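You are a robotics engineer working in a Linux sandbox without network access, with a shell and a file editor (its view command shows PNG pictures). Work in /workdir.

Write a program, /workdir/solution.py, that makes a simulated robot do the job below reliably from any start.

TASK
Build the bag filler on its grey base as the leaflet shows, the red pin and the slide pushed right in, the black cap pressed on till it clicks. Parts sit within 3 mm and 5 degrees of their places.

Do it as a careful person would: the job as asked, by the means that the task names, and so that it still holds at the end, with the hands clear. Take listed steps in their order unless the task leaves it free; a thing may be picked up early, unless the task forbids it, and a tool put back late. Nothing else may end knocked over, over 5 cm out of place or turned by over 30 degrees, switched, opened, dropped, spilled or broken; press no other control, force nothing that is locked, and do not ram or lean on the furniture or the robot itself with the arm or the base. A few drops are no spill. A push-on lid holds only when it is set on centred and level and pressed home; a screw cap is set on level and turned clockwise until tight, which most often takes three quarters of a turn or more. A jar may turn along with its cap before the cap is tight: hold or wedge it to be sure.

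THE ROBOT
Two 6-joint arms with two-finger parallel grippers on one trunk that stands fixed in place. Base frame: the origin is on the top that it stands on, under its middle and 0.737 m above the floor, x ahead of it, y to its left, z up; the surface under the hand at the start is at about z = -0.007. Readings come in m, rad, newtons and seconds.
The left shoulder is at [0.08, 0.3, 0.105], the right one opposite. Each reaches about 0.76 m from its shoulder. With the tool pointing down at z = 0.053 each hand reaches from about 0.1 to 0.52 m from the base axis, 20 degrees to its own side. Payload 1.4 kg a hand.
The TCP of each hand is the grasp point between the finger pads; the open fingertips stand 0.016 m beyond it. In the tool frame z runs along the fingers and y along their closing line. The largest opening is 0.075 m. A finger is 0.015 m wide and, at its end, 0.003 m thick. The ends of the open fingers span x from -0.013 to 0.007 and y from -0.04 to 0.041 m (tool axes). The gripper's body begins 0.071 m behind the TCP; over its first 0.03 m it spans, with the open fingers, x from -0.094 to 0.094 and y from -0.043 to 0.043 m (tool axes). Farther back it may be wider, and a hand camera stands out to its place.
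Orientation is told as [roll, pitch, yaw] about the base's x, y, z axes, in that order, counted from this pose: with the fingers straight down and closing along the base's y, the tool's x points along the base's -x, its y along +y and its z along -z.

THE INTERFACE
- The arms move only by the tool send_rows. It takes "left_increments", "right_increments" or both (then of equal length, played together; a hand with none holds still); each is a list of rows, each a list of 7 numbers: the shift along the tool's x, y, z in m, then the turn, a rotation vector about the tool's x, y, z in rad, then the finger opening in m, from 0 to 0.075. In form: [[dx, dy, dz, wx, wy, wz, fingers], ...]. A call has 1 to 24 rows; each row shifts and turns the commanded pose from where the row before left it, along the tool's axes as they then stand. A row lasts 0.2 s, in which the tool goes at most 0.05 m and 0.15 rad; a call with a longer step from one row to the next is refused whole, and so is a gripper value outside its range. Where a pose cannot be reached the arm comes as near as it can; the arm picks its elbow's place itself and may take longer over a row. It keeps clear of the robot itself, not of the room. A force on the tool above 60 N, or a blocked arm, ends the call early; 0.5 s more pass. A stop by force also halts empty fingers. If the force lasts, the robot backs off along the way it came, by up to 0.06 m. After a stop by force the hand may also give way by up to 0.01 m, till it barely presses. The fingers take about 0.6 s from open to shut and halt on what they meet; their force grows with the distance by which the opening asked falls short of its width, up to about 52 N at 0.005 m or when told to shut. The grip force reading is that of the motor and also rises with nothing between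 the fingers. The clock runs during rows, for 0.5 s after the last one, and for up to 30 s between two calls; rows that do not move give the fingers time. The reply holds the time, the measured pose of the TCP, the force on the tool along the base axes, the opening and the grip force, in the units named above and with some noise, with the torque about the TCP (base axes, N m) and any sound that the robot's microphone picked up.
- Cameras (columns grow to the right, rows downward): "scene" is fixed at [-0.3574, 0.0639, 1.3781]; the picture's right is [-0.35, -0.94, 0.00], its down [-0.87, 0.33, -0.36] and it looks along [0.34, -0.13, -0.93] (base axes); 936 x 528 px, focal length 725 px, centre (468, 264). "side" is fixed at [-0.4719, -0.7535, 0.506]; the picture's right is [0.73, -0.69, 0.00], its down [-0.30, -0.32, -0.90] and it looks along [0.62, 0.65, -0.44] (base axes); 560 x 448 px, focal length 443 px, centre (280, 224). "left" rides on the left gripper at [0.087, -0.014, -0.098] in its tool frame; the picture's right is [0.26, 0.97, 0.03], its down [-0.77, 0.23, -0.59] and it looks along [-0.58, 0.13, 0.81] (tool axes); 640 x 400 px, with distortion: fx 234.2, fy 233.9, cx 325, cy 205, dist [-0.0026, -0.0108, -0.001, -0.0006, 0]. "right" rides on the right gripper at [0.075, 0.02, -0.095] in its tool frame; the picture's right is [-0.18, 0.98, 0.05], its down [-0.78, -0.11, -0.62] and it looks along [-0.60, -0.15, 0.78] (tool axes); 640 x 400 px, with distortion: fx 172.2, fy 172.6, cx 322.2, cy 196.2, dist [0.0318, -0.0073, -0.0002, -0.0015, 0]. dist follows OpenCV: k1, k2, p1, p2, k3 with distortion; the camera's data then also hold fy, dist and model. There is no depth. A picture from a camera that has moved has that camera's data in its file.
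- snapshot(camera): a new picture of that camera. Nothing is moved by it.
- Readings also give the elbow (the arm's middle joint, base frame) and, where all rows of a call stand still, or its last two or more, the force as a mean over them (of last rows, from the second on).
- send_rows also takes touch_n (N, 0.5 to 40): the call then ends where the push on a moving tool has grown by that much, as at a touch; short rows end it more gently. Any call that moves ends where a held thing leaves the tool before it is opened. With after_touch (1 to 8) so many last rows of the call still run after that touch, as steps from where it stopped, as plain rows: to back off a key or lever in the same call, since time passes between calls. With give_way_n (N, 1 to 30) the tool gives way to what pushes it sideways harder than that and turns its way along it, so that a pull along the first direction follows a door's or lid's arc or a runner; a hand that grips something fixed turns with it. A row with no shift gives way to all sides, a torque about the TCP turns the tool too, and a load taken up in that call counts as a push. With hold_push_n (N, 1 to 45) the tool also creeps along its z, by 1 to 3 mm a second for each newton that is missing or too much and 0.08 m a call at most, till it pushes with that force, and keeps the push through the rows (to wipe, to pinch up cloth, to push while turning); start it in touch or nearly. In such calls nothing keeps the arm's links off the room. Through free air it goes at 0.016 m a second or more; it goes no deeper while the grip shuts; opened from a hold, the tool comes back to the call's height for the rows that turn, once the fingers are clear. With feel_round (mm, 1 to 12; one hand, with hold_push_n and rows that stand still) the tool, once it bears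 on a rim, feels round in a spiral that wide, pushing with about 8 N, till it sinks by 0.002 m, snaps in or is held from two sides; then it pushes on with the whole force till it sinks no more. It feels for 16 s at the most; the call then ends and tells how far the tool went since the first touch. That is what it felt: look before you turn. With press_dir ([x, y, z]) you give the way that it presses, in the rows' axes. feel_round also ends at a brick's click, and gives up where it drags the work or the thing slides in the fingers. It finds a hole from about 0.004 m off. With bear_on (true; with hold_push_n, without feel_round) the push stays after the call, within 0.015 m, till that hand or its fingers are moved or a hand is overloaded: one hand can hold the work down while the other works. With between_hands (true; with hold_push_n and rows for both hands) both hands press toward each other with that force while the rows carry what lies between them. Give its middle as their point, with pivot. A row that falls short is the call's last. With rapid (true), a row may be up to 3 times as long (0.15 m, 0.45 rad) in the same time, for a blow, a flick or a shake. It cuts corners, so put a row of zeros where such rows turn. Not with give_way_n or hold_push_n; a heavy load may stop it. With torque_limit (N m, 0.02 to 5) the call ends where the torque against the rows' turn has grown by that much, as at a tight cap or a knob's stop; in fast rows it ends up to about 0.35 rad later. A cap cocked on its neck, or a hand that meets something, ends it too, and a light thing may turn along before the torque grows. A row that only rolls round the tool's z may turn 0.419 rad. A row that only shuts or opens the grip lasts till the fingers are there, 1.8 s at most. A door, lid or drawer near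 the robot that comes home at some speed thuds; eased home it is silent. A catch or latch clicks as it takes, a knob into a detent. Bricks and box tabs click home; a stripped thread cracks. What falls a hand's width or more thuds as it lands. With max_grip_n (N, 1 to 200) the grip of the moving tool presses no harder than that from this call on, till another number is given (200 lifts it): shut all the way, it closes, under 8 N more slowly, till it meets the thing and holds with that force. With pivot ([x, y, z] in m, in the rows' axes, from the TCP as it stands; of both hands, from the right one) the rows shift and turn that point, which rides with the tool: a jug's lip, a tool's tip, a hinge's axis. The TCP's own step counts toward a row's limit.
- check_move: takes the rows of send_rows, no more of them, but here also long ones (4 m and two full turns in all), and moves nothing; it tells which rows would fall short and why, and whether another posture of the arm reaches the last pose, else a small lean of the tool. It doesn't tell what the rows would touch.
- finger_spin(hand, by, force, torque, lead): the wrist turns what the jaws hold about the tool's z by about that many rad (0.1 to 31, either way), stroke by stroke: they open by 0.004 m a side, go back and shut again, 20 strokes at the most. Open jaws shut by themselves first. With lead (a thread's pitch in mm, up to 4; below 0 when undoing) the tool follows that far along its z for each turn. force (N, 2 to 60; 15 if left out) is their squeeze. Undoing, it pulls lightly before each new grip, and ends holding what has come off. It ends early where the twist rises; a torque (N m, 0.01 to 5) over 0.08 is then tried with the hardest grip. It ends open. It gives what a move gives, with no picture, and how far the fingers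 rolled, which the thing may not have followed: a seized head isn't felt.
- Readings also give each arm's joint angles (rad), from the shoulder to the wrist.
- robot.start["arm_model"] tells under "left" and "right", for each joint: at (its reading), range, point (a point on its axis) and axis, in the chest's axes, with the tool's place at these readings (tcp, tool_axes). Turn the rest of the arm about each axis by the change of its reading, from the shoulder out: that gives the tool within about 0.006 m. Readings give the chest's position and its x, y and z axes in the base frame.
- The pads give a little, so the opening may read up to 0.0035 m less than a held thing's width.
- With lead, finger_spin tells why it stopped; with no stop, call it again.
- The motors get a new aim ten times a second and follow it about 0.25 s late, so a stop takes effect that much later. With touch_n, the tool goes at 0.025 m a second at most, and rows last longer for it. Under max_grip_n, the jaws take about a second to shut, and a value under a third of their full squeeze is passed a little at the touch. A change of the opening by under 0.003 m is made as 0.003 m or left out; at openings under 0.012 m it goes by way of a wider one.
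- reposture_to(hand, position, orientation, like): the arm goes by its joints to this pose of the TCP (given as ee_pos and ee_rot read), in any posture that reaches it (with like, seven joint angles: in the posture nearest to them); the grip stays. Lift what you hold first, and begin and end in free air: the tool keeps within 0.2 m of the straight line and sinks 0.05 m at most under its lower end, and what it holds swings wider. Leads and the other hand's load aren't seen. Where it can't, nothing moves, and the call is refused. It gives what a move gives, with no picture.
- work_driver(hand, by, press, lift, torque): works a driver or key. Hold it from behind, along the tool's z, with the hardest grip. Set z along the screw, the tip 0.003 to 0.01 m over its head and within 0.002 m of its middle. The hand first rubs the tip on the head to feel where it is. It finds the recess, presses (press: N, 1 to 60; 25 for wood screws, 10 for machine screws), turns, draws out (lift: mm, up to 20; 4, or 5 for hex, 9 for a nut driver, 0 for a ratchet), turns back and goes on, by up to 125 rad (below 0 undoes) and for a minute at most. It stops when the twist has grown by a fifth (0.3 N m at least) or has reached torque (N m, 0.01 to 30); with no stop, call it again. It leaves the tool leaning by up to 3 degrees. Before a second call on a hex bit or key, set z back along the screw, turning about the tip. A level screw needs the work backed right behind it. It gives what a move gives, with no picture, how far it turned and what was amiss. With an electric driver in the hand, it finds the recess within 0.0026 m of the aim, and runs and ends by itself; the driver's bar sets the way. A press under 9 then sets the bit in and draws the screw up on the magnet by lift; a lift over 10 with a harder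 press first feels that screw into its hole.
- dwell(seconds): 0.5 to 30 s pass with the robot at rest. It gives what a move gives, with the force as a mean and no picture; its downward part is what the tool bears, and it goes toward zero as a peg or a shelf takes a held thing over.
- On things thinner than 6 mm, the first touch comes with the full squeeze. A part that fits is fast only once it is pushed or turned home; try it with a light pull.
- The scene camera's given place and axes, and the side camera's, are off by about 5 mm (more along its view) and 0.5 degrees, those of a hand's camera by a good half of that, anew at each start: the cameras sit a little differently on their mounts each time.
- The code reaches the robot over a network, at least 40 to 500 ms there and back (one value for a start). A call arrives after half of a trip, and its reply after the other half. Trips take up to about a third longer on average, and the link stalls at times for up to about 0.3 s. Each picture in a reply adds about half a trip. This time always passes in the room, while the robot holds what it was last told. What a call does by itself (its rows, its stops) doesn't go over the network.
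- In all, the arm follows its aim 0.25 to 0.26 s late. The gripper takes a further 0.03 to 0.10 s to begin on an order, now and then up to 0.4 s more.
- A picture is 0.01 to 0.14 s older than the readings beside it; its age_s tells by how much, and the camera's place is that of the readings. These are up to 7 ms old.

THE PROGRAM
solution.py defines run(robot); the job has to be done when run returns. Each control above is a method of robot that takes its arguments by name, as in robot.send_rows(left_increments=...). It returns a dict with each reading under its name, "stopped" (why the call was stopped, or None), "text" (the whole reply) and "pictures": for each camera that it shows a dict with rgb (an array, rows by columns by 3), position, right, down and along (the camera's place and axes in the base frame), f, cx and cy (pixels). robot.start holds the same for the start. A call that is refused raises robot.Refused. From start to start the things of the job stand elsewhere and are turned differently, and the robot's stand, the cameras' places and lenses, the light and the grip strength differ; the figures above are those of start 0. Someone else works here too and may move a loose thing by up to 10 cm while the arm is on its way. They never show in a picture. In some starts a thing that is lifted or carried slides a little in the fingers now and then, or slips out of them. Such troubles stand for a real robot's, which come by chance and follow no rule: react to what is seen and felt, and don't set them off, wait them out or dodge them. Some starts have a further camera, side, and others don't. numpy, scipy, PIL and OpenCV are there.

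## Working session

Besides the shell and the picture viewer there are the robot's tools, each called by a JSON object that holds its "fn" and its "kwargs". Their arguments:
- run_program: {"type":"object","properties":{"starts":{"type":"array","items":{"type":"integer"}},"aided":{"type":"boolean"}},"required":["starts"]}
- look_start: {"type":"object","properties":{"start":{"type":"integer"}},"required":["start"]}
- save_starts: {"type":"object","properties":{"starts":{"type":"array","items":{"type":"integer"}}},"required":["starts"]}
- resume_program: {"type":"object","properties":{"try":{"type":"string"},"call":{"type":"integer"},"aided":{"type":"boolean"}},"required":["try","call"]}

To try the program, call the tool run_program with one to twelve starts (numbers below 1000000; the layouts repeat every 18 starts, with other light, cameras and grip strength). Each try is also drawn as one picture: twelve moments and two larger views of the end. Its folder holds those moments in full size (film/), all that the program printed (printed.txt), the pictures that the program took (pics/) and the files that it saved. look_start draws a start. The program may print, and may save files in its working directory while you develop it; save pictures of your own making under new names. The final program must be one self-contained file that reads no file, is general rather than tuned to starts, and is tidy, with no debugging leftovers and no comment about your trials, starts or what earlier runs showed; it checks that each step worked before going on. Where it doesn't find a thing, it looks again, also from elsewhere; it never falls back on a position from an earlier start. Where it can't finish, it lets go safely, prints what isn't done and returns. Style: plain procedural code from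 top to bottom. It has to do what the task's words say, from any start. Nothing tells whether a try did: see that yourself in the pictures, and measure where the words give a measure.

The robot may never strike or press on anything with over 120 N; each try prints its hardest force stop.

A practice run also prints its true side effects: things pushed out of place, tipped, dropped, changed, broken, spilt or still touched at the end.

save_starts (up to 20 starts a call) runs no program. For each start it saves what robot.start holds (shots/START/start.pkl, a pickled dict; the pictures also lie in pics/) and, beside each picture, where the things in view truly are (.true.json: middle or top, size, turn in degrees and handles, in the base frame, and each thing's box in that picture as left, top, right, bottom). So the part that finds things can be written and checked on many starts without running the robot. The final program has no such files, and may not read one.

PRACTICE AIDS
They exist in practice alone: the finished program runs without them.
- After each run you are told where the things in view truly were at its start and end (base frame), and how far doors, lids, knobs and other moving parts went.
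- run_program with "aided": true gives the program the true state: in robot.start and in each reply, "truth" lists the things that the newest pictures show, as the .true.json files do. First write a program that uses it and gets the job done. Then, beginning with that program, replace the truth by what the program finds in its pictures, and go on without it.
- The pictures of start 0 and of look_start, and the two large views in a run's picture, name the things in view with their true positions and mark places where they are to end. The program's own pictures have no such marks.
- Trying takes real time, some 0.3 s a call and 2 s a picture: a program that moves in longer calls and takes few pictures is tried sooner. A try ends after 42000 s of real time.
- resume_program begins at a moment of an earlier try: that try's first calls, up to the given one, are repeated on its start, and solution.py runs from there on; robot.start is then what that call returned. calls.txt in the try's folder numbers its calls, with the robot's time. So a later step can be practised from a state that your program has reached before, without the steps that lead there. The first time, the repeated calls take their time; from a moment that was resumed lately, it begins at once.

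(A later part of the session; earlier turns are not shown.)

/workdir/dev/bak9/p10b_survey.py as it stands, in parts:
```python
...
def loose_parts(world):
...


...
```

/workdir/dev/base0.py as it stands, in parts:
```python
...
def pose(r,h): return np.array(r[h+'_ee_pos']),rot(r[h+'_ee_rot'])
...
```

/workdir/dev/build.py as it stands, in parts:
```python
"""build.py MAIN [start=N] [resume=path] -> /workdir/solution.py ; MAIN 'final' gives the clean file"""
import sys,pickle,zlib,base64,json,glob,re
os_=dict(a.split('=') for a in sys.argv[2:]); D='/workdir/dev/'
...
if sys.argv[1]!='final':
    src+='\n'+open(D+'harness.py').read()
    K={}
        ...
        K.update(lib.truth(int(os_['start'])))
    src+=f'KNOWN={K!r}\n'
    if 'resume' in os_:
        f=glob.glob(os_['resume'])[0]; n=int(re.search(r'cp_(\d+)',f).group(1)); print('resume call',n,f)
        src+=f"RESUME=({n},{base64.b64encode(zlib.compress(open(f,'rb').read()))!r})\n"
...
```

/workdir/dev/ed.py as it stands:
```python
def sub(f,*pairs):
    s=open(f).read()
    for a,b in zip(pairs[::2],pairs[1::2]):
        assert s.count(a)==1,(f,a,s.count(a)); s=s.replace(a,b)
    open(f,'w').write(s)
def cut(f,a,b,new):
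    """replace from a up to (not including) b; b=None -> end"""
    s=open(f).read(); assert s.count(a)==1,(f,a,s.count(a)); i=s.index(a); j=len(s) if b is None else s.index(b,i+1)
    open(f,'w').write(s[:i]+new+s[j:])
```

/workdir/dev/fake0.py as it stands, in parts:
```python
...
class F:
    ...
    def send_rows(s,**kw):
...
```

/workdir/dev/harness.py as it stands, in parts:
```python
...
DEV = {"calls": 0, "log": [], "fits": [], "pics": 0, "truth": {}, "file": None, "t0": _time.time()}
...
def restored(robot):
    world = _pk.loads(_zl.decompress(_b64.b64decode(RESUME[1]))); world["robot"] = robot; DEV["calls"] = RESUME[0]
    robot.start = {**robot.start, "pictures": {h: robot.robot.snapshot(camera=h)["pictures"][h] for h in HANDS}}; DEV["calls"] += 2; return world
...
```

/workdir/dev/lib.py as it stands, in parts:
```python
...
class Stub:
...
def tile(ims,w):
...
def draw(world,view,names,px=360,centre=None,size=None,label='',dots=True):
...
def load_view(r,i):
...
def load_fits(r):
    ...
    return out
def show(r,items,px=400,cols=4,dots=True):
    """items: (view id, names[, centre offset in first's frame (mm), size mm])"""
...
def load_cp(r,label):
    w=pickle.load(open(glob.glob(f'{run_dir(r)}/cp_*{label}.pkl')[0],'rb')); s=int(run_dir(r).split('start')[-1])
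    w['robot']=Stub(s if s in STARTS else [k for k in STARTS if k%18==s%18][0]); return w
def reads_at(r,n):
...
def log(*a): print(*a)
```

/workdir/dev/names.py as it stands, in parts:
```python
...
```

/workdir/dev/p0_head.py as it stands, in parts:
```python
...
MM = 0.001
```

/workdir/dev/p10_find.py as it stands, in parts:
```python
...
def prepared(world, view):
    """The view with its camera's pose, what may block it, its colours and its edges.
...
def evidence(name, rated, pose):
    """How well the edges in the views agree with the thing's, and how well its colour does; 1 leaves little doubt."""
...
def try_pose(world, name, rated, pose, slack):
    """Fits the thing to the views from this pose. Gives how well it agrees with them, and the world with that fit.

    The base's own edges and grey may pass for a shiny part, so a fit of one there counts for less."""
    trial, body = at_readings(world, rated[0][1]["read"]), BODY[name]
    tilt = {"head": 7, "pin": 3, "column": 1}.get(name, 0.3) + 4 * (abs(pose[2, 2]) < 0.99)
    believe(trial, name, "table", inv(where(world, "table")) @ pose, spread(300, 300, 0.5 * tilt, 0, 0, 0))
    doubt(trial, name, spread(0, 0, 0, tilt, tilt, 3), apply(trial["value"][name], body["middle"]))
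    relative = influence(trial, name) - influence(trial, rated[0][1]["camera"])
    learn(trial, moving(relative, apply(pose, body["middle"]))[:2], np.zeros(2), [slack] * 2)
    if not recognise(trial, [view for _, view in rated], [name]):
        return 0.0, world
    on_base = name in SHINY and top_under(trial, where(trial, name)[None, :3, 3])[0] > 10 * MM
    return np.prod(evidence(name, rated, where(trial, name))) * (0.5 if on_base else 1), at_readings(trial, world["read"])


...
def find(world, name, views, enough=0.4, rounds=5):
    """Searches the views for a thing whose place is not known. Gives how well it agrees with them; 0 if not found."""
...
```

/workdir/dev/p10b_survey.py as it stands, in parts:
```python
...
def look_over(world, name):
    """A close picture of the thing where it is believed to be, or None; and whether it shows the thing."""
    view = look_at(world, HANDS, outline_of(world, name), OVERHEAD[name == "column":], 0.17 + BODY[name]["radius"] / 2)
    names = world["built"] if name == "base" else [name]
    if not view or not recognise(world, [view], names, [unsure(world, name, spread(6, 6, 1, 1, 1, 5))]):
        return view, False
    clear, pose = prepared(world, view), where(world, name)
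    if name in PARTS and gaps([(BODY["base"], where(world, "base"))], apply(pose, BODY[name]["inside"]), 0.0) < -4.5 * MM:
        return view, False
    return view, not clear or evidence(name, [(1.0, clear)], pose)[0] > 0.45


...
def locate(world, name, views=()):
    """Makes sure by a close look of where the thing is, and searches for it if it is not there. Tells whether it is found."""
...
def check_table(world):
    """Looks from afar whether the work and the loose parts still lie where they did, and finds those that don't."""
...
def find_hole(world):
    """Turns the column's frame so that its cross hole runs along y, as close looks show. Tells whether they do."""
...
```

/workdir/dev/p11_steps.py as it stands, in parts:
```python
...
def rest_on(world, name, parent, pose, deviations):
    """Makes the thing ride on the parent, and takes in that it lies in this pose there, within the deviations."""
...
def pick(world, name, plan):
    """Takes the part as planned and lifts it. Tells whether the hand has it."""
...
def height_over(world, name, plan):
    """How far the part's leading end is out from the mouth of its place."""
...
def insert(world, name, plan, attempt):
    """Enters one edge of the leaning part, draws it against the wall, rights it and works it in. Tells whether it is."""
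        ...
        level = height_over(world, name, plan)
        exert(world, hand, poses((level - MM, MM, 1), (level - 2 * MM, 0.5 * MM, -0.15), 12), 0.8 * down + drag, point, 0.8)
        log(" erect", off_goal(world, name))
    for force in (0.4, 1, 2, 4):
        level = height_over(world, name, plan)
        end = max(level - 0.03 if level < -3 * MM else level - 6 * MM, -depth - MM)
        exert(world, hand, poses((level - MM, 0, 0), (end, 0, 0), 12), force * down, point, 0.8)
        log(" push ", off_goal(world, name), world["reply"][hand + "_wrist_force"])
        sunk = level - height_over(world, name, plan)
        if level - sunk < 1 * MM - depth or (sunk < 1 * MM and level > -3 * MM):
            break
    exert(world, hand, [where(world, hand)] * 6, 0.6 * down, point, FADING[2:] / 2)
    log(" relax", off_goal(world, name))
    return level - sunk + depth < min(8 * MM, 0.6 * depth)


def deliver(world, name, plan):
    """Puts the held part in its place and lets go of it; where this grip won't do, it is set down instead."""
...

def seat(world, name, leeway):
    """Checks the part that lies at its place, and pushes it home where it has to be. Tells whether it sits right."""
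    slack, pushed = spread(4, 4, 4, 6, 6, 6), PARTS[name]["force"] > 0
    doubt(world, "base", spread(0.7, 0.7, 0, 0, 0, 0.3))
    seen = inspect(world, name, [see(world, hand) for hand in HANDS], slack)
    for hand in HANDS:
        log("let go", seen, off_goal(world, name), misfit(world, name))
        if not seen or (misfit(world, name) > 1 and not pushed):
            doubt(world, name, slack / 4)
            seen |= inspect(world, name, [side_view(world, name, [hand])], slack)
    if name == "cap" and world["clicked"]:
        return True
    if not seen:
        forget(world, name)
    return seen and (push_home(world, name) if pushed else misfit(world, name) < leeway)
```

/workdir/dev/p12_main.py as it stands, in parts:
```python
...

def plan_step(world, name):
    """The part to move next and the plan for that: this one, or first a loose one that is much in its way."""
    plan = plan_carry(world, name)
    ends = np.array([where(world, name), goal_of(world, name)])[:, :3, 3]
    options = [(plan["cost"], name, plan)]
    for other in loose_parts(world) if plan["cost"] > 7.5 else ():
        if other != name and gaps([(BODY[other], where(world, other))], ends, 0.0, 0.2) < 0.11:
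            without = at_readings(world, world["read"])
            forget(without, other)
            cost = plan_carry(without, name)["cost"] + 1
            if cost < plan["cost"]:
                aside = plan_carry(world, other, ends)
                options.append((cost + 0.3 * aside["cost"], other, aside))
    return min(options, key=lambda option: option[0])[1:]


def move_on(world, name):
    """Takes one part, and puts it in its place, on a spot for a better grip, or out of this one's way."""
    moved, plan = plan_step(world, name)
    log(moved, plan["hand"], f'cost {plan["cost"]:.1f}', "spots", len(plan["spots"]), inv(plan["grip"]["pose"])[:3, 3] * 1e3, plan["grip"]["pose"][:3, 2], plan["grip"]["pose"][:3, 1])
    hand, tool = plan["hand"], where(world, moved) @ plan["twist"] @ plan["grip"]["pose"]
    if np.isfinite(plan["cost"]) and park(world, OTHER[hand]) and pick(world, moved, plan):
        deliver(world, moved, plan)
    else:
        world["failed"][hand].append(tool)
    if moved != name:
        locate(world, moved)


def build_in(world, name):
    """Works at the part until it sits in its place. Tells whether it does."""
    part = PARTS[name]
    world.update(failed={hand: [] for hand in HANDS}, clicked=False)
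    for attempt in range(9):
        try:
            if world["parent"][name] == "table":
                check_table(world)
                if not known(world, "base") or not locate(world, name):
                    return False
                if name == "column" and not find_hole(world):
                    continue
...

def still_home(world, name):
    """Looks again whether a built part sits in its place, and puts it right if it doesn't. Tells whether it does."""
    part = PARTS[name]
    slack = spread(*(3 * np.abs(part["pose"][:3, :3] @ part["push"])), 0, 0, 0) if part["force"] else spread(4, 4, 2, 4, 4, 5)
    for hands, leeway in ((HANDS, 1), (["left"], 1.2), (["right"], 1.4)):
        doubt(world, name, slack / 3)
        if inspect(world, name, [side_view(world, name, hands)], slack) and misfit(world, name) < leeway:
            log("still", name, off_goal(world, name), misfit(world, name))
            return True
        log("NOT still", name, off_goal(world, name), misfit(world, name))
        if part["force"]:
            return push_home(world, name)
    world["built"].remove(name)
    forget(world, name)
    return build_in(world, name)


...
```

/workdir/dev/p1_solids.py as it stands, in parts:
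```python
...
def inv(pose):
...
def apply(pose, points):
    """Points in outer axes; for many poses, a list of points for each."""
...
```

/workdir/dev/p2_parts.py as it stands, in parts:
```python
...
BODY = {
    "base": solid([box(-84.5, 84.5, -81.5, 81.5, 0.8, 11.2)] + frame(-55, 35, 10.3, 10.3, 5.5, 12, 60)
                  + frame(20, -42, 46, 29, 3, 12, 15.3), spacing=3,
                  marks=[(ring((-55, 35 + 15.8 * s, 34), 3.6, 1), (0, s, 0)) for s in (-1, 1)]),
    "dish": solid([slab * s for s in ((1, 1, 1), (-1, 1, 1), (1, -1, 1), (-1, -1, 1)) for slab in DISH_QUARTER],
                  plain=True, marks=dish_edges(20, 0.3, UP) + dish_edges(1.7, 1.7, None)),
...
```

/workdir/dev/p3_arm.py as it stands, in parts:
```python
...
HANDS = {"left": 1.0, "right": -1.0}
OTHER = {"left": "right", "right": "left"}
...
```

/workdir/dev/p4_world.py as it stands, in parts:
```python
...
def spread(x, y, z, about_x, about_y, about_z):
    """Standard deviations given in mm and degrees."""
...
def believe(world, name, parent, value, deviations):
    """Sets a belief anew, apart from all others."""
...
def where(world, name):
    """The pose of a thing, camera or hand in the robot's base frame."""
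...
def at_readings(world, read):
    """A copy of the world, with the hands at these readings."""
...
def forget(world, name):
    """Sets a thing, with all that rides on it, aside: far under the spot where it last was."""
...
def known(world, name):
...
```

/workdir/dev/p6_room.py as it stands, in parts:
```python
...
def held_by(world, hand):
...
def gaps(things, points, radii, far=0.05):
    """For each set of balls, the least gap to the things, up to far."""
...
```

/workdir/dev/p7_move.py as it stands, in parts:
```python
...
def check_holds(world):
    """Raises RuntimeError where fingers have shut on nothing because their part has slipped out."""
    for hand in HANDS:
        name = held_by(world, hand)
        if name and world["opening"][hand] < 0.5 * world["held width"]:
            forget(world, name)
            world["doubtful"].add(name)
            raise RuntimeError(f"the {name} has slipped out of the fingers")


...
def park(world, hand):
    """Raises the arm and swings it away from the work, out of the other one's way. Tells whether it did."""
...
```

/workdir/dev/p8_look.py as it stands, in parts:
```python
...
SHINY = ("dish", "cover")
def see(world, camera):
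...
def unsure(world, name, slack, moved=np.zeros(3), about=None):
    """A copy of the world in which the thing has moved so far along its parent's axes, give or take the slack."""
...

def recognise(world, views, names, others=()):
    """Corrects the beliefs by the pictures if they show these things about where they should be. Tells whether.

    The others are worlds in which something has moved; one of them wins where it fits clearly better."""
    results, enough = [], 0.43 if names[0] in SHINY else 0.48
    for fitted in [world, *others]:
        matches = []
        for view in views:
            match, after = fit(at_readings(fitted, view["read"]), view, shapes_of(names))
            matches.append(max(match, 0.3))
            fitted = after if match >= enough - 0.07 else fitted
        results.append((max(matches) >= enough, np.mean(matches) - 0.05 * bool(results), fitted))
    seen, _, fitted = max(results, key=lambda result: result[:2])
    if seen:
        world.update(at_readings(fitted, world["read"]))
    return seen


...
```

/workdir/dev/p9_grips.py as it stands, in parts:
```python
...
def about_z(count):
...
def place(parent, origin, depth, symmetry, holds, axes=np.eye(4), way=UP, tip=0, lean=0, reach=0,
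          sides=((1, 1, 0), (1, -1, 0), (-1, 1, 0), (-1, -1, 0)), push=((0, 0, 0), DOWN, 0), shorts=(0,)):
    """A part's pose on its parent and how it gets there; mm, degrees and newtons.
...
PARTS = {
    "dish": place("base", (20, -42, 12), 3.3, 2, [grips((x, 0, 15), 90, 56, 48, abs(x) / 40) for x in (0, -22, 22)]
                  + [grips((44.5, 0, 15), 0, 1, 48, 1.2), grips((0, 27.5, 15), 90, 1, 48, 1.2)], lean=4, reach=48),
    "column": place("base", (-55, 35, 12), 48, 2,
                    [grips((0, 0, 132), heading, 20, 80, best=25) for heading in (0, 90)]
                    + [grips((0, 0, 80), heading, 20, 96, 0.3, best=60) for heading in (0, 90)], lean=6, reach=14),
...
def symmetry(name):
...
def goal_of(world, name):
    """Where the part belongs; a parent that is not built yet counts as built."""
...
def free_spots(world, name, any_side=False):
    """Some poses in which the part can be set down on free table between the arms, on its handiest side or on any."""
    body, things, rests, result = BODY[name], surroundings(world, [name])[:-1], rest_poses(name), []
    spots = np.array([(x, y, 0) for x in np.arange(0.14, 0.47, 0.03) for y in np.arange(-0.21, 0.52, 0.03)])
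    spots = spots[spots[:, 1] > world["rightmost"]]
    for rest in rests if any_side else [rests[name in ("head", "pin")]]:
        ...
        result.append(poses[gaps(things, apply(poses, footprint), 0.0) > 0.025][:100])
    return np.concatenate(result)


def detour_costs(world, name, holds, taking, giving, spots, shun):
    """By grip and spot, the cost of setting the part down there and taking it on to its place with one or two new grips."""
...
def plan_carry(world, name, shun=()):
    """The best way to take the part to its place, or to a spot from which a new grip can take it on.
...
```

View /workdir/v/a.png

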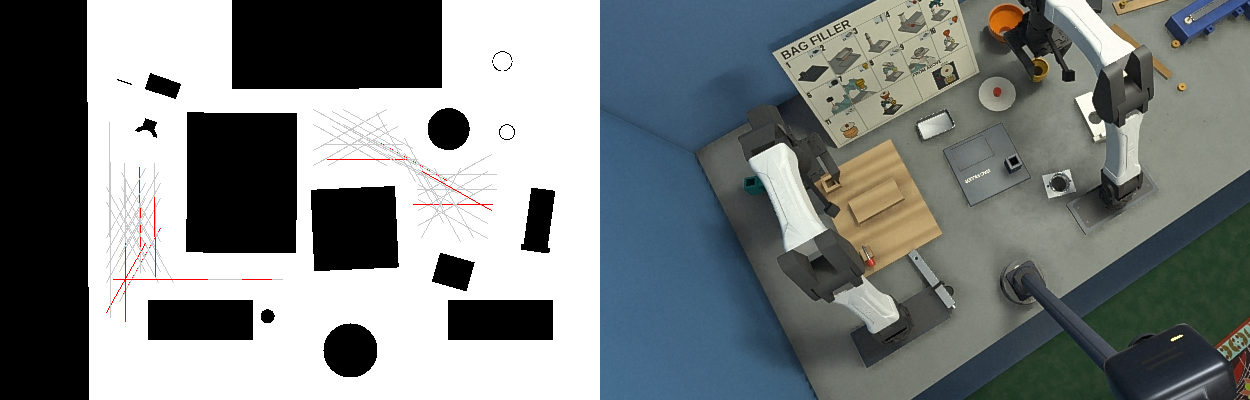

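```bash
cd /workdir/dev; export OMP_NUM_THREADS=1 OPENBLAS_NUM_THREADS=1; cat > t.py <<'E'
from ed import *
sub('p9_grips.py','''    return np.concatenate(result)


def detour''','''    return np.concatenate(result) @ world["dice"].choice(about_z(symmetry(name)), sum(map(len, result)))


def detour''')
E
python3 t.py; cat > t.py <<'E'
from lib import *
t=time.time()
w=load_cp('026_start11','end'); w['failed']={h:[] for h in HANDS}
for k in range(3):
    m,p=plan_step(w,'column'); print(m,p['hand'],p['cost'],p['grip']['width'],p['spots'],time.time()-t)
    if not len(p['spots']): break
    w['value'][m]=inv(where(w,'table'))@p['spots'][0]
E
python3 t.py; awk -F'[][]' '$2>=60 && $2<=112' ../runs/026_start11/log.txt | cut -c1-200 | head -50; grep -n "slipped\|left the tool" ../runs/0[12]*/log.txt | cut -c1-200 | head -30
```

```text
pin left 6.881032351537154 0.018000000000000002 [[[-0.    0.87 -0.5   0.24]
  [ 0.    0.5   0.87  0.37]
  [ 1.    0.   -0.    0.  ]
  [ 0.    0.    0.    1.  ]]] 31.06130313873291
column left 6.561445576684611 0.02 [[[-0.87 -0.02 -0.5   0.45]
  [ 0.5  -0.04 -0.86  0.07]
  [ 0.   -1.    0.05  0.  ]
  [ 0.    0.    0.    1.  ]]] 40.25679969787598
column right 1.4026306242311462 0.02 [] 41.06393885612488
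[60]  see l60 dish 80 80 moved [0.1 -0.2 -0.1 -0.1 0.0 -0.0] err [-0.5 -0.5 -0.7] yaw 0.1 tilt 0.4/0
[62]  see l62 dish 76 78 moved [0.1 0.2 0.1 -0.0 0.1 -0.2] err [-0.5 -0.2 -0.6] yaw -0.0 tilt 0.5/0
[65]     send_rows {} stopped in row 6 (left hand): the held thing left the tool; the commanded pose is now the measured one
[65] the dish has slipped out of the fingers
[70]  find dish 1.09 1s [445.9 47.8 -8.6]
[72]  see l72 dish 73 74 moved [-0.1 0.2 0.0 -0.2 -0.2 0.3] err [-1.2 -2.9 -0.6] yaw 0.1 tilt 0.3/0
[72] dish left cost 1.5 spots 0 [4.1 -0.0 22.4] [-0.3 -0.0 -1.0] [0.0 -1.0 0.0]
[75]  see l75 dish 77 76 moved [-0.0 0.1 0.0 0.0 0.1 -0.1] err [-1.2 -2.9 -0.6] yaw -0.0 tilt 0.3/0
[77]  see l77 dish 77 78 moved [0.0 0.0 0.0 -0.0 0.1 -0.2] err [-1.1 -2.8 -0.5] yaw -0.2 tilt 0.3/0
[81]     send_rows {} stopped in row 5 (left hand): the held thing left the tool; the commanded pose is now the measured one
[81] the dish has slipped out of the fingers
[86]  find dish 1.19 2s [445.4 51.5 -8.5]
[88]  see l88 dish 72 73 moved [0.0 0.1 -0.0 -0.2 -0.1 0.0] err [-0.6 0.6 -0.6] yaw 0.1 tilt 0.1/0
[88] dish left cost 1.5 spots 0 [4.1 -0.0 22.4] [-0.3 -0.0 -1.0] [0.0 -1.0 0.0]
[91]  see l91 dish 78 79 moved [0.0 -0.1 -0.0 0.1 0.0 0.2] err [-0.6 0.5 -0.6] yaw 0.3 tilt 0.1/0
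[93]  see l93 dish 75 75 moved [-0.0 0.0 0.0 -0.0 -0.0 0.1] err [-0.6 0.5 -0.6] yaw 0.4 tilt 0.1/0
[97]  see l97 dish 70 70 70 53 moved [0.0 -0.9 -0.0 0.7 0.5 0.0] err [0.0 -0.5 -1.0] yaw 0.6 tilt 0.7/0
[98]     send_rows {} stopped in row 4 (left hand): the held thing left the tool; the commanded pose is now the measured one
[98] the dish has slipped out of the fingers
[100]  see l99 base 66 67 66 moved [0.0 0.2 0.0 -0.0 0.0 -0.0] err [-0.4 0.7 -0.1] yaw -0.1 tilt 0.6/0
[100]  see r100 base 0 0 0 NOT SEEN [0.0 0.0 0.0 0.0 0.0 0.0] err [-0.4 0.7 -0.1] yaw -0.1 tilt 0.6/0
[100]  see l99 dish 56 59 55 moved [4.4 4.9 -5.5 6.8 -2.1 1.5] err [-48.0 -32.7 -4.7] yaw 1.5 tilt 6.9/22
[100] let go True [5.2 -4.1 -5.5 -1.6 -6.9 1.6] 2.7798325296486834
[103]  see l103 base 65 66 64 moved [-0.1 -0.3 -0.0 0.0 -0.0 0.0] err [-0.5 0.4 -0.2] yaw -0.1 tilt 0.6/0
[103]  see l103 dish 63 72 72 moved [0.0 9.5 -2.8 -5.3 0.5 0.3] err [-48.0 -22.5 -7.5] yaw 1.7 tilt 1.7/22
[103] let go True [14.7 -3.5 -8.4 -1.4 -1.5 1.8] 5.549973127924986
[106]  see r106 base 66 65 66 moved [0.2 -0.1 0.1 0.0 0.0 0.1] err [-0.2 0.2 -0.1] yaw -0.0 tilt 0.6/0
[106]  see r106 dish 18 52 76 moved [-7.8 -15.9 -5.7 2.1 -2.9 2.2] err [-56.1 -38.8 -13.1] yaw 4.1 tilt 5.1/22
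[106] dish right cost 9.8 spots 0 [0.0 -44.5 26.0] [0.0 -0.0 -1.0] [1.0 0.0 0.0]
[112]  see r112 dish 63 71 moved [1.9 -0.4 0.5 -0.7 0.5 -2.9] err [-54.1 -39.1 -12.5] yaw 1.2 tilt 4.2/22
../runs/014_start3/log.txt:134:[268]     send_rows {} stopped in row 1 (left hand): the held thing left the tool; the commanded pose is now the measured one
../runs/025_start1/log.txt:254:[369]     send_rows {} stopped in row 6 (right hand): the held thing left the tool; the commanded pose is now the measured one
../runs/025_start1/log.txt:255:[369] the cap has slipped out of the fingers
../runs/026_start11/log.txt:41:[65]     send_rows {} stopped in row 6 (left hand): the held thing left the tool; the commanded pose is now the measured one
../runs/026_start11/log.txt:42:[65] the dish has slipped out of the fingers
../runs/026_start11/log.txt:48:[81]     send_rows {} stopped in row 5 (left hand): the held thing left the tool; the commanded pose is now the measured one
../runs/026_start11/log.txt:49:[81] the dish has slipped out of the fingers
../runs/026_start11/log.txt:56:[98]     send_rows {} stopped in row 4 (left hand): the held thing left the tool; the commanded pose is now the measured one
../runs/026_start11/log.txt:57:[98] the dish has slipped out of the fingers
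../runs/026_start11/log.txt:72:[127]     send_rows {} stopped in row 1 (right hand): the held thing left the tool; the commanded pose is now the measured one
../runs/026_start11/log.txt:73:[127] the dish has slipped out of the fingers
../runs/026_start11/log.txt:99:[173]     send_rows {} stopped in row 2 (right hand): the held thing left the tool; the commanded pose is now the measured one
../runs/026_start11/log.txt:100:[173] the dish has slipped out of the fingers
../runs/026_start11/log.txt:120:[201]     send_rows {} stopped in row 5 (right hand): the held thing left the tool; the commanded pose is now the measured one
../runs/026_start11/log.txt:121:[201] the dish has slipped out of the fingers
../runs/026_start17/log.txt:46:[75]     send_rows {} stopped in row 5 (left hand): the held thing left the tool; the commanded pose is now the measured one
../runs/026_start17/log.txt:47:[75] the dish has slipped out of the fingers
```

```bash
cd /workdir/dev; sed -n 1,187p p4_world.py | grep -v '^$' | sed -n 1,150p
```

```text
# ---------------------------------------------------------------- what is believed about the world
# Every thing, camera and arm's root has a pose in its parent's frame. Each arm has a fixed error and a changing play
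# in every joint. One Kalman filter holds the errors of all these, six numbers each.
ARM_ERRORS = [hand + kind for hand in HANDS for kind in (" error", " play")]
NODES = ARM_ERRORS + ["left root", "right root", "left camera", "right camera", "scene camera", "table"] + list(BODY)
SLOT = {name: slice(6 * i, 6 * i + 6) for i, name in enumerate(NODES)}
JOINT_ERROR = np.radians([0.4, 0.4, 0.4, 2.0, 2.5, 3.5])
JOINT_PLAY = np.radians([0.13, 0.13, 0.15, 0.3, 0.3, 0.3])
BENDING = np.radians([0, 0.1, 0.07, 0.4, 0.8, 0])
ASIDE = np.array([0.0, 0.0, -5.0])
def spread(x, y, z, about_x, about_y, about_z):
    """Standard deviations given in mm and degrees."""
    return np.r_[np.array([x, y, z]) * MM, np.radians([about_x, about_y, about_z])]
def new_world(robot):
    world = {"robot": robot, "parent": {}, "value": {}, "cov": np.zeros((6 * len(NODES),) * 2), "read": {},
             "aim": {}, "opening": {}, "jaws": {}, "mount": {}, "built": ["base"], "doubtful": {"base", *PARTS},
             "failed": {hand: [] for hand in HANDS}, "clicked": False, "dice": np.random.default_rng(0)}
    for hand in HANDS:
        world["read"][hand] = world["aim"][hand] = read_pose(robot.start, hand)
        world["jaws"][hand] = 0.075
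        world["opening"][hand] = robot.start[hand + "_opening"]
        world["mount"][hand] = inv(world["read"][hand]) @ view_of(robot.start["pictures"][hand])["pose"]
        believe(world, hand + " error", None, np.zeros(6), JOINT_ERROR)
        believe(world, hand + " play", None, np.zeros(6), JOINT_PLAY)
        believe(world, hand + " root", None, ROOT[hand], spread(12, 6, 6, 0.5, 1, 0))
        believe(world, hand + " camera", hand, world["mount"][hand], spread(3.5, 2.5, 3.5, 0.3, 0.3, 0.3))
        for ahead in (0.27, 0.45):
            reads_true_at(world, hand, shift(ahead, shoulder(hand)[1], 0.08) @ turn(1, np.pi))
    believe(world, "scene camera", None, view_of(robot.start["pictures"]["scene"])["pose"], spread(5, 5, 9, .5, .5, .5))
    believe(world, "table", None, shift(0, 0, -0.005), spread(0, 0, 5, 0, 0, 0))
    for name in BODY:
        believe(world, name, "table", shift(ASIDE + (0.3, 0, 0)), np.zeros(6))
    return world
def believe(world, name, parent, value, deviations):
    """Sets a belief anew, apart from all others."""
    world["parent"][name], world["value"][name] = parent, value
    world["cov"][SLOT[name], :] = world["cov"][:, SLOT[name]] = 0
    world["cov"][SLOT[name], SLOT[name]] = np.diag(deviations ** 2)
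def doubt(world, name, deviations, about=None):
    """Makes a belief less sure, along its parent's axes; turns are about its origin or a point of the parent."""
    lever = np.eye(6)
    if about is not None:
        lever[:3, 3:] = np.cross(np.eye(3), world["value"][name][:3, 3] - about).T
    world["cov"][SLOT[name], SLOT[name]] += lever @ np.diag(deviations ** 2) @ lever.T
def joint_error(world, hand):
    return world["value"][hand + " error"] + world["value"][hand + " play"]
def root(world, hand):
    return world["value"][hand + " root"]
def droop(hand, joints):
    """How far the hand's weight bends the joints past their readings."""
    return BENDING * torques_for(hand, joints, np.array([-0.03, 0, -0.1]), 10 * DOWN)
@lru_cache(64)
def drooping_joints(hand, read):
    joints = joints_for(ROOT[hand], np.reshape(read, (4, 4)))
    return joints + droop(hand, joints)
def true_joints(world, hand):
    return drooping_joints(hand, tuple(world["read"][hand].ravel())) + joint_error(world, hand)
def where(world, name):
    """The pose of a thing, camera or hand in the robot's base frame."""
    if name is None:
        return np.eye(4)
    if name in HANDS:
        return tool_pose(root(world, name), true_joints(world, name))
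    return where(world, world["parent"][name]) @ world["value"][name]
def influence(world, name):
    """How each error of the filter moves the named pose: rows of velocity at the origin, then of spin."""
    if name in HANDS:
        result = influence(world, name + " root")
        links = link_poses(root(world, name), true_joints(world, name))
        screws = np.array([np.r_[np.cross(p[:3, 3], p[:3, axis]), p[:3, axis]] for p, axis in zip(links, AXES)]).T
        result[:, SLOT[name + " error"]] = result[:, SLOT[name + " play"]] = screws
        return result
    if name is None:
        return np.zeros((6, len(world["cov"])))
    result = influence(world, world["parent"][name])
    result[:, SLOT[name]] = own_influence(world, name)
    return result
def own_influence(world, name):
    axes, origin = where(world, world["parent"][name])[:3, :3], where(world, name)[:3, 3]
    return np.block([[axes, np.cross(origin, axes.T).T], [np.zeros((3, 3)), axes]])
def corrected(world, step):
    """A copy of the world with its errors changed by the step."""
    values = {name: value + step[SLOT[name]] if name in ARM_ERRORS else nudged(value, step[SLOT[name]])
              for name, value in world["value"].items()}
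    return {**world, "value": values}
def attach(world, name, parent):
    """Makes a thing ride on another parent from now on, where it is and as surely as that is known."""
    pose, relative = where(world, name), influence(world, name) - influence(world, parent)
    world["parent"][name], world["value"][name] = parent, inv(where(world, parent)) @ pose
    change = np.eye(len(world["cov"]))
    change[SLOT[name]] = np.linalg.solve(own_influence(world, name), relative)
    world["cov"] = change @ world["cov"] @ change.T
def learn(world, rows, misses, deviations):
    """Takes in that combinations (rows) of the filter's errors amount to the misses."""
    gain = world["cov"] @ rows.T @ np.linalg.inv(rows @ world["cov"] @ rows.T + np.diag(np.square(deviations)))
    world["value"] = corrected(world, gain @ misses)["value"]
    world["cov"] = world["cov"] - gain @ rows @ world["cov"]
def moving(rows, point):
    """From rows of influence, those that tell how the point is shifted."""
    return rows[:3] + np.cross(rows[3:].T, point).T
def reads_true_at(world, hand, pose):
    """Takes in that the arm's errors about cancel for the tool's place at this pose."""
    there = {**world, "read": {hand: pose}}
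    learn(world, moving(influence(there, hand), pose[:3, 3]), (pose - where(there, hand))[:3, 3], [3 * MM] * 3)
def errors_of(name):
    """The rows that pick out a thing's own six errors."""
    return np.eye(6 * len(NODES))[SLOT[name]]
def note_hand(world, hand, pose):
    """Takes in a new reading of the hand's pose. The play in its joints is forgotten as they move."""
    moved = np.ptp(joints_for(ROOT[hand], np.array([pose, world["read"][hand]])), axis=0).max()
    kept, slot = np.exp(-moved / 0.6), SLOT[hand + " play"]
    world["read"][hand] = pose
    world["value"][hand + " play"] = world["value"][hand + " play"] * kept
    world["cov"][slot, :] *= kept
    world["cov"][:, slot] *= kept
    doubt(world, hand + " play", JOINT_PLAY * np.sqrt(1 - kept ** 2))
def at_readings(world, read):
    """A copy of the world, with the hands at these readings."""
    other = {**world, **{key: world[key].copy() for key in ("value", "parent", "cov", "read")}}
    for hand in HANDS:
        note_hand(other, hand, read[hand])
    return other
def forget(world, name):
    """Sets a thing, with all that rides on it, aside: far under the spot where it last was."""
    believe(world, name, "table", shift(where(world, name)[:3, 3] * [1, 1, 0] + ASIDE), np.zeros(6))
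def known(world, name):
    return where(world, name)[2, 3] > ASIDE[2] / 2
def placed(world, leave_out=()):
    """All things whose place is known, as (body, pose)."""
    return [(BODY[name], where(world, name)) for name in BODY if known(world, name) and name not in leave_out]
def gripper(pose, opening):
    return [(FINGER[side], pose @ shift(0, side * opening / 2, 0)) for side in FINGER] + [(PALM, pose)]
def arm_links(world, hand):
    return list(zip(ARM_LINKS, link_poses(root(world, hand), true_joints(world, hand))))
```

```bash
cd /workdir/dev; export OMP_NUM_THREADS=1 OPENBLAS_NUM_THREADS=1; ls ../runs/026_start11 | grep view | tr '\n' ' ' | cut -c1-900; cat > t.py <<'E'
from lib import *
show('026_start11',[(i,'base+dish',(30,-70,12),260) for i in (99,103,106,112)],px=400,cols=4)
E
python3 t.py; grep -v '^$' p5_fit.py | sed -n '/^def fit(/,/^def fit_fingers/p'
```

```text
view_0001.pkl view_0005.pkl view_0007.pkl view_0008.pkl view_0010.pkl view_0012.pkl view_0013.pkl view_0015.pkl view_0017.pkl view_0018.pkl view_0020.pkl view_0022.pkl view_0023.pkl view_0025.pkl view_0027.pkl view_0028.pkl view_0030.pkl view_0032.pkl view_0035.pkl view_0037.pkl view_0040.pkl view_0042.pkl view_0043.pkl view_0045.pkl view_0049.pkl view_0051.pkl view_0053.pkl view_0054.pkl view_0056.pkl view_0060.pkl view_0062.pkl view_0066.pkl view_0069.pkl view_0070.pkl view_0072.pkl view_0075.pkl view_0077.pkl view_0082.pkl view_0085.pkl view_0086.pkl view_0088.pkl view_0091.pkl view_0093.pkl view_0097.pkl view_0099.pkl view_0100.pkl view_0103.pkl view_0106.pkl view_0112.pkl view_0114.pkl view_0124.pkl view_0126.pkl view_0128.pkl view_0129.pkl view_0131.pkl view_0134.pkl view_0139.pkl view_0143.pkl view_0151.pkl view_0152.pkl view_0154.pkl view_0157.pkl view_0162.pkl view_0164.pkl view
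def fit(world, view, shapes):
    """Fits the shapes to the picture. Gives how well their edges match, from 0 to 1, and the world with that fit."""
    pieces = edge_pieces(world, view, shapes)
    if not pieces:
        return 0.0, world
    steps, spacing = first_guesses(world, view, pieces, 4)
    inverse, tried = np.linalg.pinv(world["cov"], 1e-11, hermitian=True), []
    for step in steps:
        pieces = edge_pieces(corrected(world, step), view, shapes)
        if pieces:
            step, _, matches = settle_fit(world, view, pieces, step, [1.3 * spacing, spacing, 1.3, 1.0, 1.0])
            tried.append((match_of(matches) - 0.004 * step @ inverse @ step, step))
    step = max(tried, key=lambda t: t[0])[1] if tried else steps[0]
    pieces = edge_pieces(corrected(world, step), view, shapes)
    if not pieces:
        return 0.0, world
    step, cov, matches = settle_fit(world, view, pieces, step, [1.0] * 4)
    return match_of(matches), {**corrected(world, step), "cov": cov}
def shapes_of(names):
    return [(name, np.eye(4), BODY[name]) for name in names]
def fit_fingers(world, view, hand):
```

View /workdir/v/a.png

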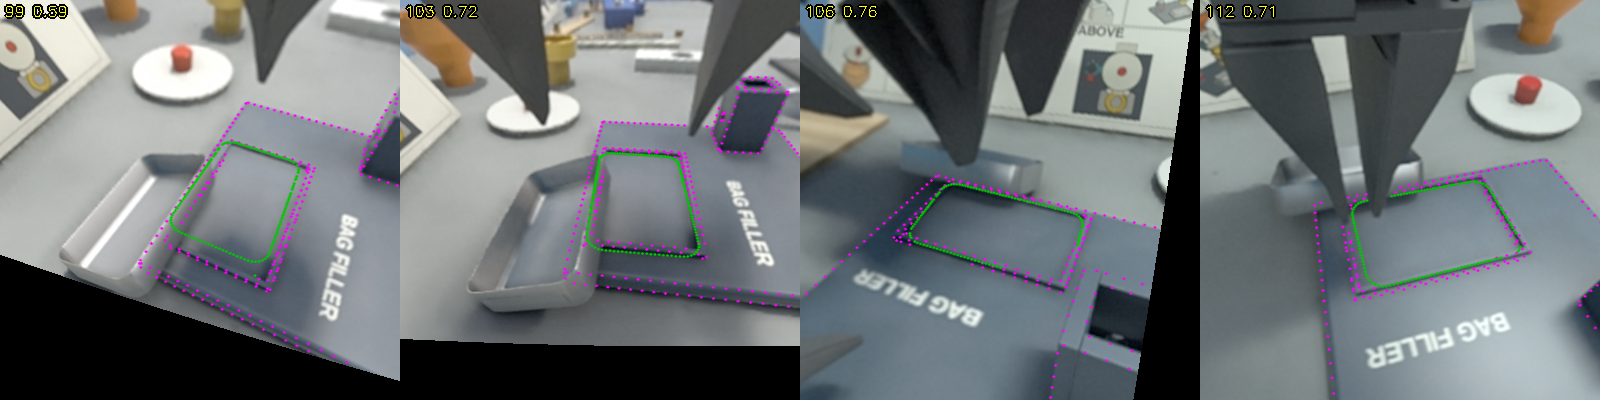

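```bash
cd /workdir/dev; export OMP_NUM_THREADS=1 OPENBLAS_NUM_THREADS=1; mkdir -p bak10; cp p*.py bak10/; cat > t.py <<'E'
from ed import *
sub('p10_find.py','''    tilt = {"head": 7, "pin": 3, "column": 1}.get(name, 0.3) + 4 * (abs(pose[2, 2]) < 0.99)
''','''    tilt = 12 if name in world["fallen"] else {"head": 7, "pin": 3, "column": 1}.get(name, 0.3) + 4 * (abs(pose[2, 2]) < 0.99)
''')
sub('p4_world.py','"clicked": False, "dice"','"fallen": set(), "clicked": False, "dice"')
sub('p7_move.py','''            world["doubtful"].add(name)
''','''            world["doubtful"].add(name)
            world["fallen"].add(name)
''')
sub('lib.py',"    w['robot']=Stub(s if","    w.setdefault('fallen',set()); w['robot']=Stub(s if")
sub('harness.py','world["robot"] = robot; DEV','world["robot"] = robot; world.setdefault("fallen", set()); DEV')
E
python3 t.py; cat > t.py <<'E'
from lib import *
r='026_start11'; ims=[]
F=[f for f in load_fits(r) if f['id']==99][0]
for ids in ([99],[103],[106],[99,103],[103,106]):
    w=load_cp(r,'dish'); w.update(at_readings(F['after'],F['after']['read'])); w['fallen']={'dish'}; forget(w,'dish')
    V=[load_view(r,i) for i in ids]; q=find(w,'dish',V); p=where(w,'dish')
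    print(ids,q,(apply(p,BODY['dish']['middle'])-F['truth']['dish']['centre'])*1e3,np.degrees(np.arccos(p[2,2])))
    ims.append(draw({**w,'read':V[0]['read']},V[0],['base','dish'],320,apply(where(w,'base'),[.03,-.07,.012]),.26))
cv2.imwrite('/workdir/v/a.png',tile(ims,5))
E
python3 t.py; grep -n -A3 '"dish": solid\|"base": solid' p2_parts.py
```

```text
[99] 0.9680274153309428 [-0.77  2.05 -0.39] 20.676776311154537
[103] 0.9671024399631727 [-101.02 -296.99    2.78] 1.8258023513521444
[106] 0.7041225443194159 [106.88 -66.27  -6.96] 24.92935516391432
[99, 103] 1.2025230325959495 [-108.01 -309.47    2.56] 1.999566643162955
[103, 106] 0.9671024399631727 [-101.02 -296.99    2.78] 1.8258023513521444
39:    "base": solid([box(-84.5, 84.5, -81.5, 81.5, 0.8, 11.2)] + frame(-55, 35, 10.3, 10.3, 5.5, 12, 60)
40-                  + frame(20, -42, 46, 29, 3, 12, 15.3), spacing=3,
41-                  marks=[(ring((-55, 35 + 15.8 * s, 34), 3.6, 1), (0, s, 0)) for s in (-1, 1)]),
42:    "dish": solid([slab * s for s in ((1, 1, 1), (-1, 1, 1), (1, -1, 1), (-1, -1, 1)) for slab in DISH_QUARTER],
43-                  plain=True, marks=dish_edges(20, 0.3, UP) + dish_edges(1.7, 1.7, None)),
44-    "column": solid([box(-10, 10, -10, 10, 0, 158), box(-15, 15, -15, 15, 100.6, 107.2)],
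45-                    [(0, 0, [(0, 158), (5, 158), (5, 168), (0, 168)])],
```

View /workdir/v/a.png

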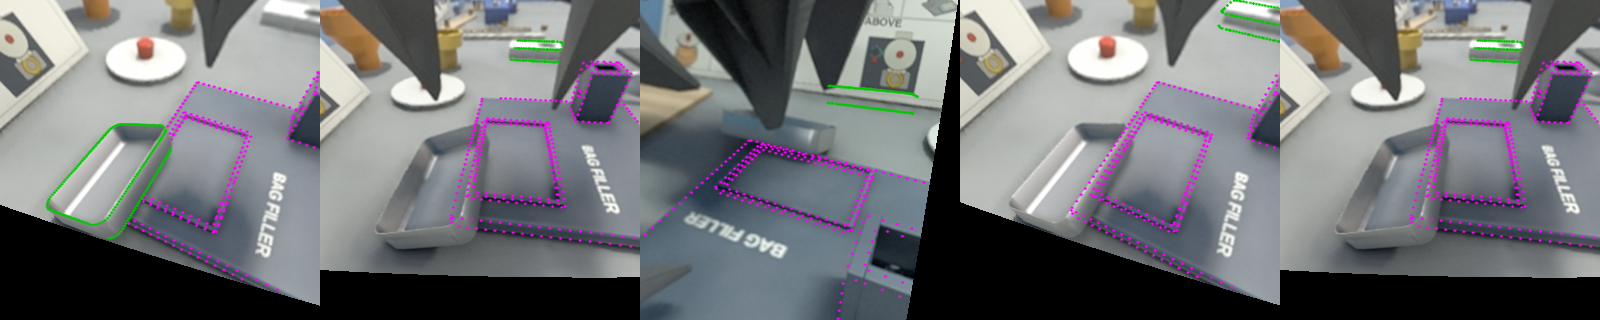

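```bash
cd /workdir/dev; export OMP_NUM_THREADS=1 OPENBLAS_NUM_THREADS=1; cat > t.py <<'E'
from ed import *
sub('p8_look.py','''def recognise(world''','''def sunk(world, name):
    """Whether the part seems to lie deep in the base, whose edges must then have passed for its own."""
    return gaps([(BODY["base"], where(world, "base"))], apply(where(world, name), BODY[name]["inside"]), 0.0) < -4.5 * MM


def recognise(world''',
'''        results.append((max(matches) >= enough, np.mean(matches) - 0.05 * bool(results), fitted))
''','''        seen = max(matches) >= enough and not (names[0] in SHINY and sunk(fitted, names[0]))
        results.append((seen, np.mean(matches) - 0.05 * bool(results), fitted))
''')
sub('p10b_survey.py','''    if not view or not recognise(world, [view], names, [unsure(world, name, spread(6, 6, 1, 1, 1, 5))]):
        return view, False
    clear, pose = prepared(world, view), where(world, name)
    if name in PARTS and gaps([(BODY["base"], where(world, "base"))], apply(pose, BODY[name]["inside"]), 0.0) < -4.5 * MM:
        return view, False
    return view, not clear or evidence(name, [(1.0, clear)], pose)[0] > 0.45
''','''    slack = spread(6, 6, 3, 8, 8, 5) if name in world["fallen"] else spread(6, 6, 1, 1, 1, 5)
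    if not view or not recognise(world, [view], names, [unsure(world, name, slack)]) or name in PARTS and sunk(world, name):
        return view, False
    clear = prepared(world, view)
    return view, not clear or evidence(name, [(1.0, clear)], where(world, name))[0] > 0.45
''')
sub('p11_steps.py','''def seat(world, name, leeway):
    """Checks the part that lies at its place, and pushes it home where it has to be. Tells whether it sits right."""
''','''def seat(world, name, hands, leeway):
    """Checks the part at its place, first from where these hands are, and pushes it home where it has to be.

    Tells whether it sits right."""
''','[see(world, hand) for hand in HANDS], slack)','[see(world, hand) for hand in hands], slack)',
'''        sunk = level - height_over(world, name, plan)
        if level - sunk < 1 * MM - depth or (sunk < 1 * MM and level > -3 * MM):''','''        gained = level - height_over(world, name, plan)
        if level - gained < 1 * MM - depth or (gained < 1 * MM and level > -3 * MM):''','return level - sunk + depth','return level - gained + depth')
cut('p12_main.py','def plan_step','def still_home','''def plan_step(world, name):
    """The part to move next and the plan for that: this one, or first a loose one that is much in its way."""
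    seed = world["dice"].integers(1000)
    plan = plan_carry({**world, "dice": np.random.default_rng(seed)}, name)
    ends = np.array([where(world, name), goal_of(world, name)])[:, :3, 3]
    options = [(plan["cost"], name, plan)]
    for other in loose_parts(world) if plan["cost"] > 7.5 else ():
        if other != name and gaps([(BODY[other], where(world, other))], ends, 0.0, 0.2) < 0.11:
            without = {**at_readings(world, world["read"]), "dice": np.random.default_rng(seed)}
            forget(without, other)
            cost = plan_carry(without, name)["cost"] + 1
            if cost < plan["cost"]:
                aside = plan_carry(world, other, ends)
                options.append((cost + 0.3 * aside["cost"], other, aside))
    return min(options, key=lambda option: option[0])[1:]


def move_on(world, name):
    """Takes one part, and puts it in its place, on a spot for a better grip, or out of this one's way.

    Tells whether it stayed in the fingers. One that slips out over its place is taken to have fallen into it."""
    moved, plan = plan_step(world, name)
    log(moved, plan["hand"], f'cost {plan["cost"]:.1f}', "spots", len(plan["spots"]), inv(plan["grip"]["pose"])[:3, 3] * 1e3, plan["grip"]["pose"][:3, 2], plan["grip"]["pose"][:3, 1])
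    part, hand, tool, kept = PARTS[name], plan["hand"], where(world, moved) @ plan["twist"] @ plan["grip"]["pose"], True
    try:
        if np.isfinite(plan["cost"]) and park(world, OTHER[hand]) and pick(world, moved, plan):
            deliver(world, moved, plan)
        else:
            world["failed"][hand].append(tool)
    except RuntimeError as trouble:
        print(trouble)
        log(trouble)
        kept, off = False, np.linalg.norm((where(world, name) - goal_of(world, name))[:2, 3])
        if moved == name and off < 0.03 + part["depth"] * (name == "pin"):
            believe(world, name, part["parent"], part["pose"], spread(2, 2, 2, 3, 3, 3))
            world["doubtful"].discard(name)
    if moved != name:
        locate(world, moved)
    return kept


def build_in(world, name):
    """Works at the part until it sits in its place. Tells whether it does."""
    part = PARTS[name]
    world.update(failed={hand: [] for hand in HANDS}, clicked=False)
    for attempt in range(12):
        if world["parent"][name] == "table":
            check_table(world)
            if not known(world, "base") or not locate(world, name):
                return False
            if name == "column" and not find_hole(world):
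                continue
        kept = move_on(world, name)
        if world["parent"][name] != "table" and seat(world, name, HANDS if kept else (), min(1 + 0.15 * attempt, 1.6)):
            rest_on(world, name, part["parent"], part["pose"], spread(1, 1, 0.5, 0.7, 0.7, 1))
            world["built"].append(name)
            return True
    return False


''')
E
python3 t.py; cat >> m6.py <<'E'
_send = send
def send(world, hand, aims):
    name = held_by(world, hand); plan = DEV.get("drops", {}).get(name)
    if plan:
        if plan[0] < len(aims):
            k = plan.pop(0) + 1
            if _send(world, hand, aims[:k]): return "stopped"
            log("DROP", name, (where(world, name) - goal_of(world, name))[:3, 3] * 1e3)
            world["robot"].send_rows(**{hand + "_increments": [[0] * 6 + [min(0.075, world["opening"][hand] + 0.008)]] * 2})
            _send(world, hand, np.array([world["aim"][hand]] * 3)); aims = aims[k - 1:]
        else: plan[0] -= len(aims)
    return _send(world, hand, aims)
_run2 = run
def run(robot):
    dice = np.random.default_rng(int(abs(robot.start["pictures"]["scene"]["position"][0]) * 1e6))
    DEV["drops"] = {n: [int(dice.integers(20, 60)) for _ in range(DROPS.split(",").count(n))] for n in PARTS}
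    _run2(robot)
E
python3 - <<'E'
import sys; sys.path.insert(0,'/workdir/dev')
from ed import *
sub('build.py',"    src+=f'KNOWN={K!r}\\n'","    src+=f'KNOWN={K!r}\\nDROPS={os_.get(\"drops\",\"\")!r}\\n'")
E
python3 build.py m6 drops=dish,dish,dish; python3 names.py; cat judge.py; python3 judge.py '02[356]*' | cut -c1-250
```

```text
undefined lead in state
"""judge.py 'NNN*': last true poses of the parts against their places, in the base's frame"""
from lib import *
N={v:k for k,v in TRUE.items()}
def goal(n): return np.eye(4) if n=='base' else goal(PARTS[n]['parent'])@PARTS[n]['pose']
for d in sorted(sum([glob.glob(f'/workdir/runs/{r}') for r in sys.argv[1:]],[])):
    if not os.path.exists(d+'/log.pkl'): print(d,'no log'); continue
    L=pickle.load(open(d+'/log.pkl','rb')); last={}
    for n,name,kw,rep in L:
        if name!='snapshot' or not rep.get('truth'): continue
        ts=rep['truth']['things'] if isinstance(rep['truth'],dict) else rep['truth']; T={N[t['name']]:t for t in ts if t['name'] in N}
        if 'base' not in T: continue
        B=true_pose('base',T['base'])
        for k,t in T.items():
            if k in PARTS: last[k]=np.r_[(apply(inv(B),t['centre'])-apply(goal(k),BODY[k]['middle']))*1e3,((t['yaw']-T['base']['yaw']+90)%180-90)*(len(PARTS[k]['turns'])<4),t['tilt']*(k!='pin')]
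    last={k:v-np.r_[last.get(PARTS[k]['parent'],v*0)[:3],0,0] for k,v in last.items()}
    bad=[k for k in PARTS if k not in last or np.linalg.norm(last[k][:3])>2.9 or np.abs(last[k][3:]).max()>4]
    print(d.split('/')[-1],len(L),'calls','OK' if not bad else 'BAD',' '.join(f"{k[:3]}{np.linalg.norm(last[k][:3]):.1f}" for k in PARTS if k not in bad),*[f'{k}{last[k].round().astype(int).tolist() if k in last else None}' for k in bad[:3]])
023_start0 277 calls BAD dis0.8 col1.2 pin1.6 head[341, -25, -89, -53, 0] cap[294, 74, -162, 0, 0] spout[-744, 252, 19, 0, 0]
023_start1 248 calls BAD dis1.9 col1.3 pin2.1 hea0.5 cap[-177, -112, -162, 0, 0] spout[26, -175, -70, 0, 0] slide[191, -48, -129, -87, 0]
023_start12 572 calls OK dis1.3 col1.3 pin1.7 hea1.0 cap2.2 spo2.1 sli0.9 cov1.3 hop2.5 lid1.6
023_start2 440 calls OK dis2.0 col0.5 pin1.2 hea1.2 cap2.4 spo0.3 sli1.5 cov2.2 hop1.9 lid1.2
023_start4 604 calls BAD col1.2 pin1.5 hea1.0 cap2.2 spo1.9 sli0.7 cov1.0 hop1.6 lid1.6 dish[-7, -4, 4, 7, 4]
023_start7 522 calls OK dis1.5 col0.9 pin1.7 hea0.4 cap2.2 spo1.6 sli1.3 cov1.6 hop1.9 lid2.3
025_start0 703 calls OK dis0.7 col1.1 pin2.1 hea0.6 cap2.4 spo0.3 sli1.3 cov1.3 hop1.0 lid2.3
025_start1 592 calls BAD dis1.4 col0.9 hea0.8 cap2.2 pin[1, -3, 0, 0, 0] spout[113, -52, -70, 0, 0] slide[176, -36, -129, -85, 0]
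025_start8 465 calls OK dis1.1 col0.8 pin1.5 hea0.4 cap2.2 spo1.6 sli0.4 cov2.1 hop2.5 lid0.7
026_start11 297 calls BAD dis1.3 column[250, 89, -76, 6, 84] pin[350, -38, -10, 0, 0] head[171, -358, -24, -23, 15]
026_start13 555 calls OK dis2.0 col1.0 pin2.1 hea0.7 cap2.4 spo1.0 sli0.8 cov0.3 hop1.0 lid2.3
026_start15 178 calls BAD dis1.4 col0.4 pin[156, -346, -10, 0, 0] head[7, -274, -89, 80, 0] cap[256, -167, -170, 0, 0]
026_start16 571 calls OK dis0.8 col0.4 pin0.9 hea0.4 cap2.4 spo1.2 sli1.5 cov2.1 hop1.9 lid2.1
026_start17 539 calls OK dis1.1 col1.2 pin2.0 hea1.0 cap2.2 spo1.2 sli1.4 cov1.4 hop1.6 lid1.6
026_start5 450 calls OK dis1.3 col0.8 pin1.3 hea1.5 cap2.2 spo1.1 sli0.6 cov0.7 hop1.6 lid1.6
026_start9 569 calls BAD dis1.5 col1.1 hea1.4 cap2.0 spo0.4 sli0.5 cov0.8 hop1.9 lid0.7 pin[-1, -3, -1, 0, 0]
```

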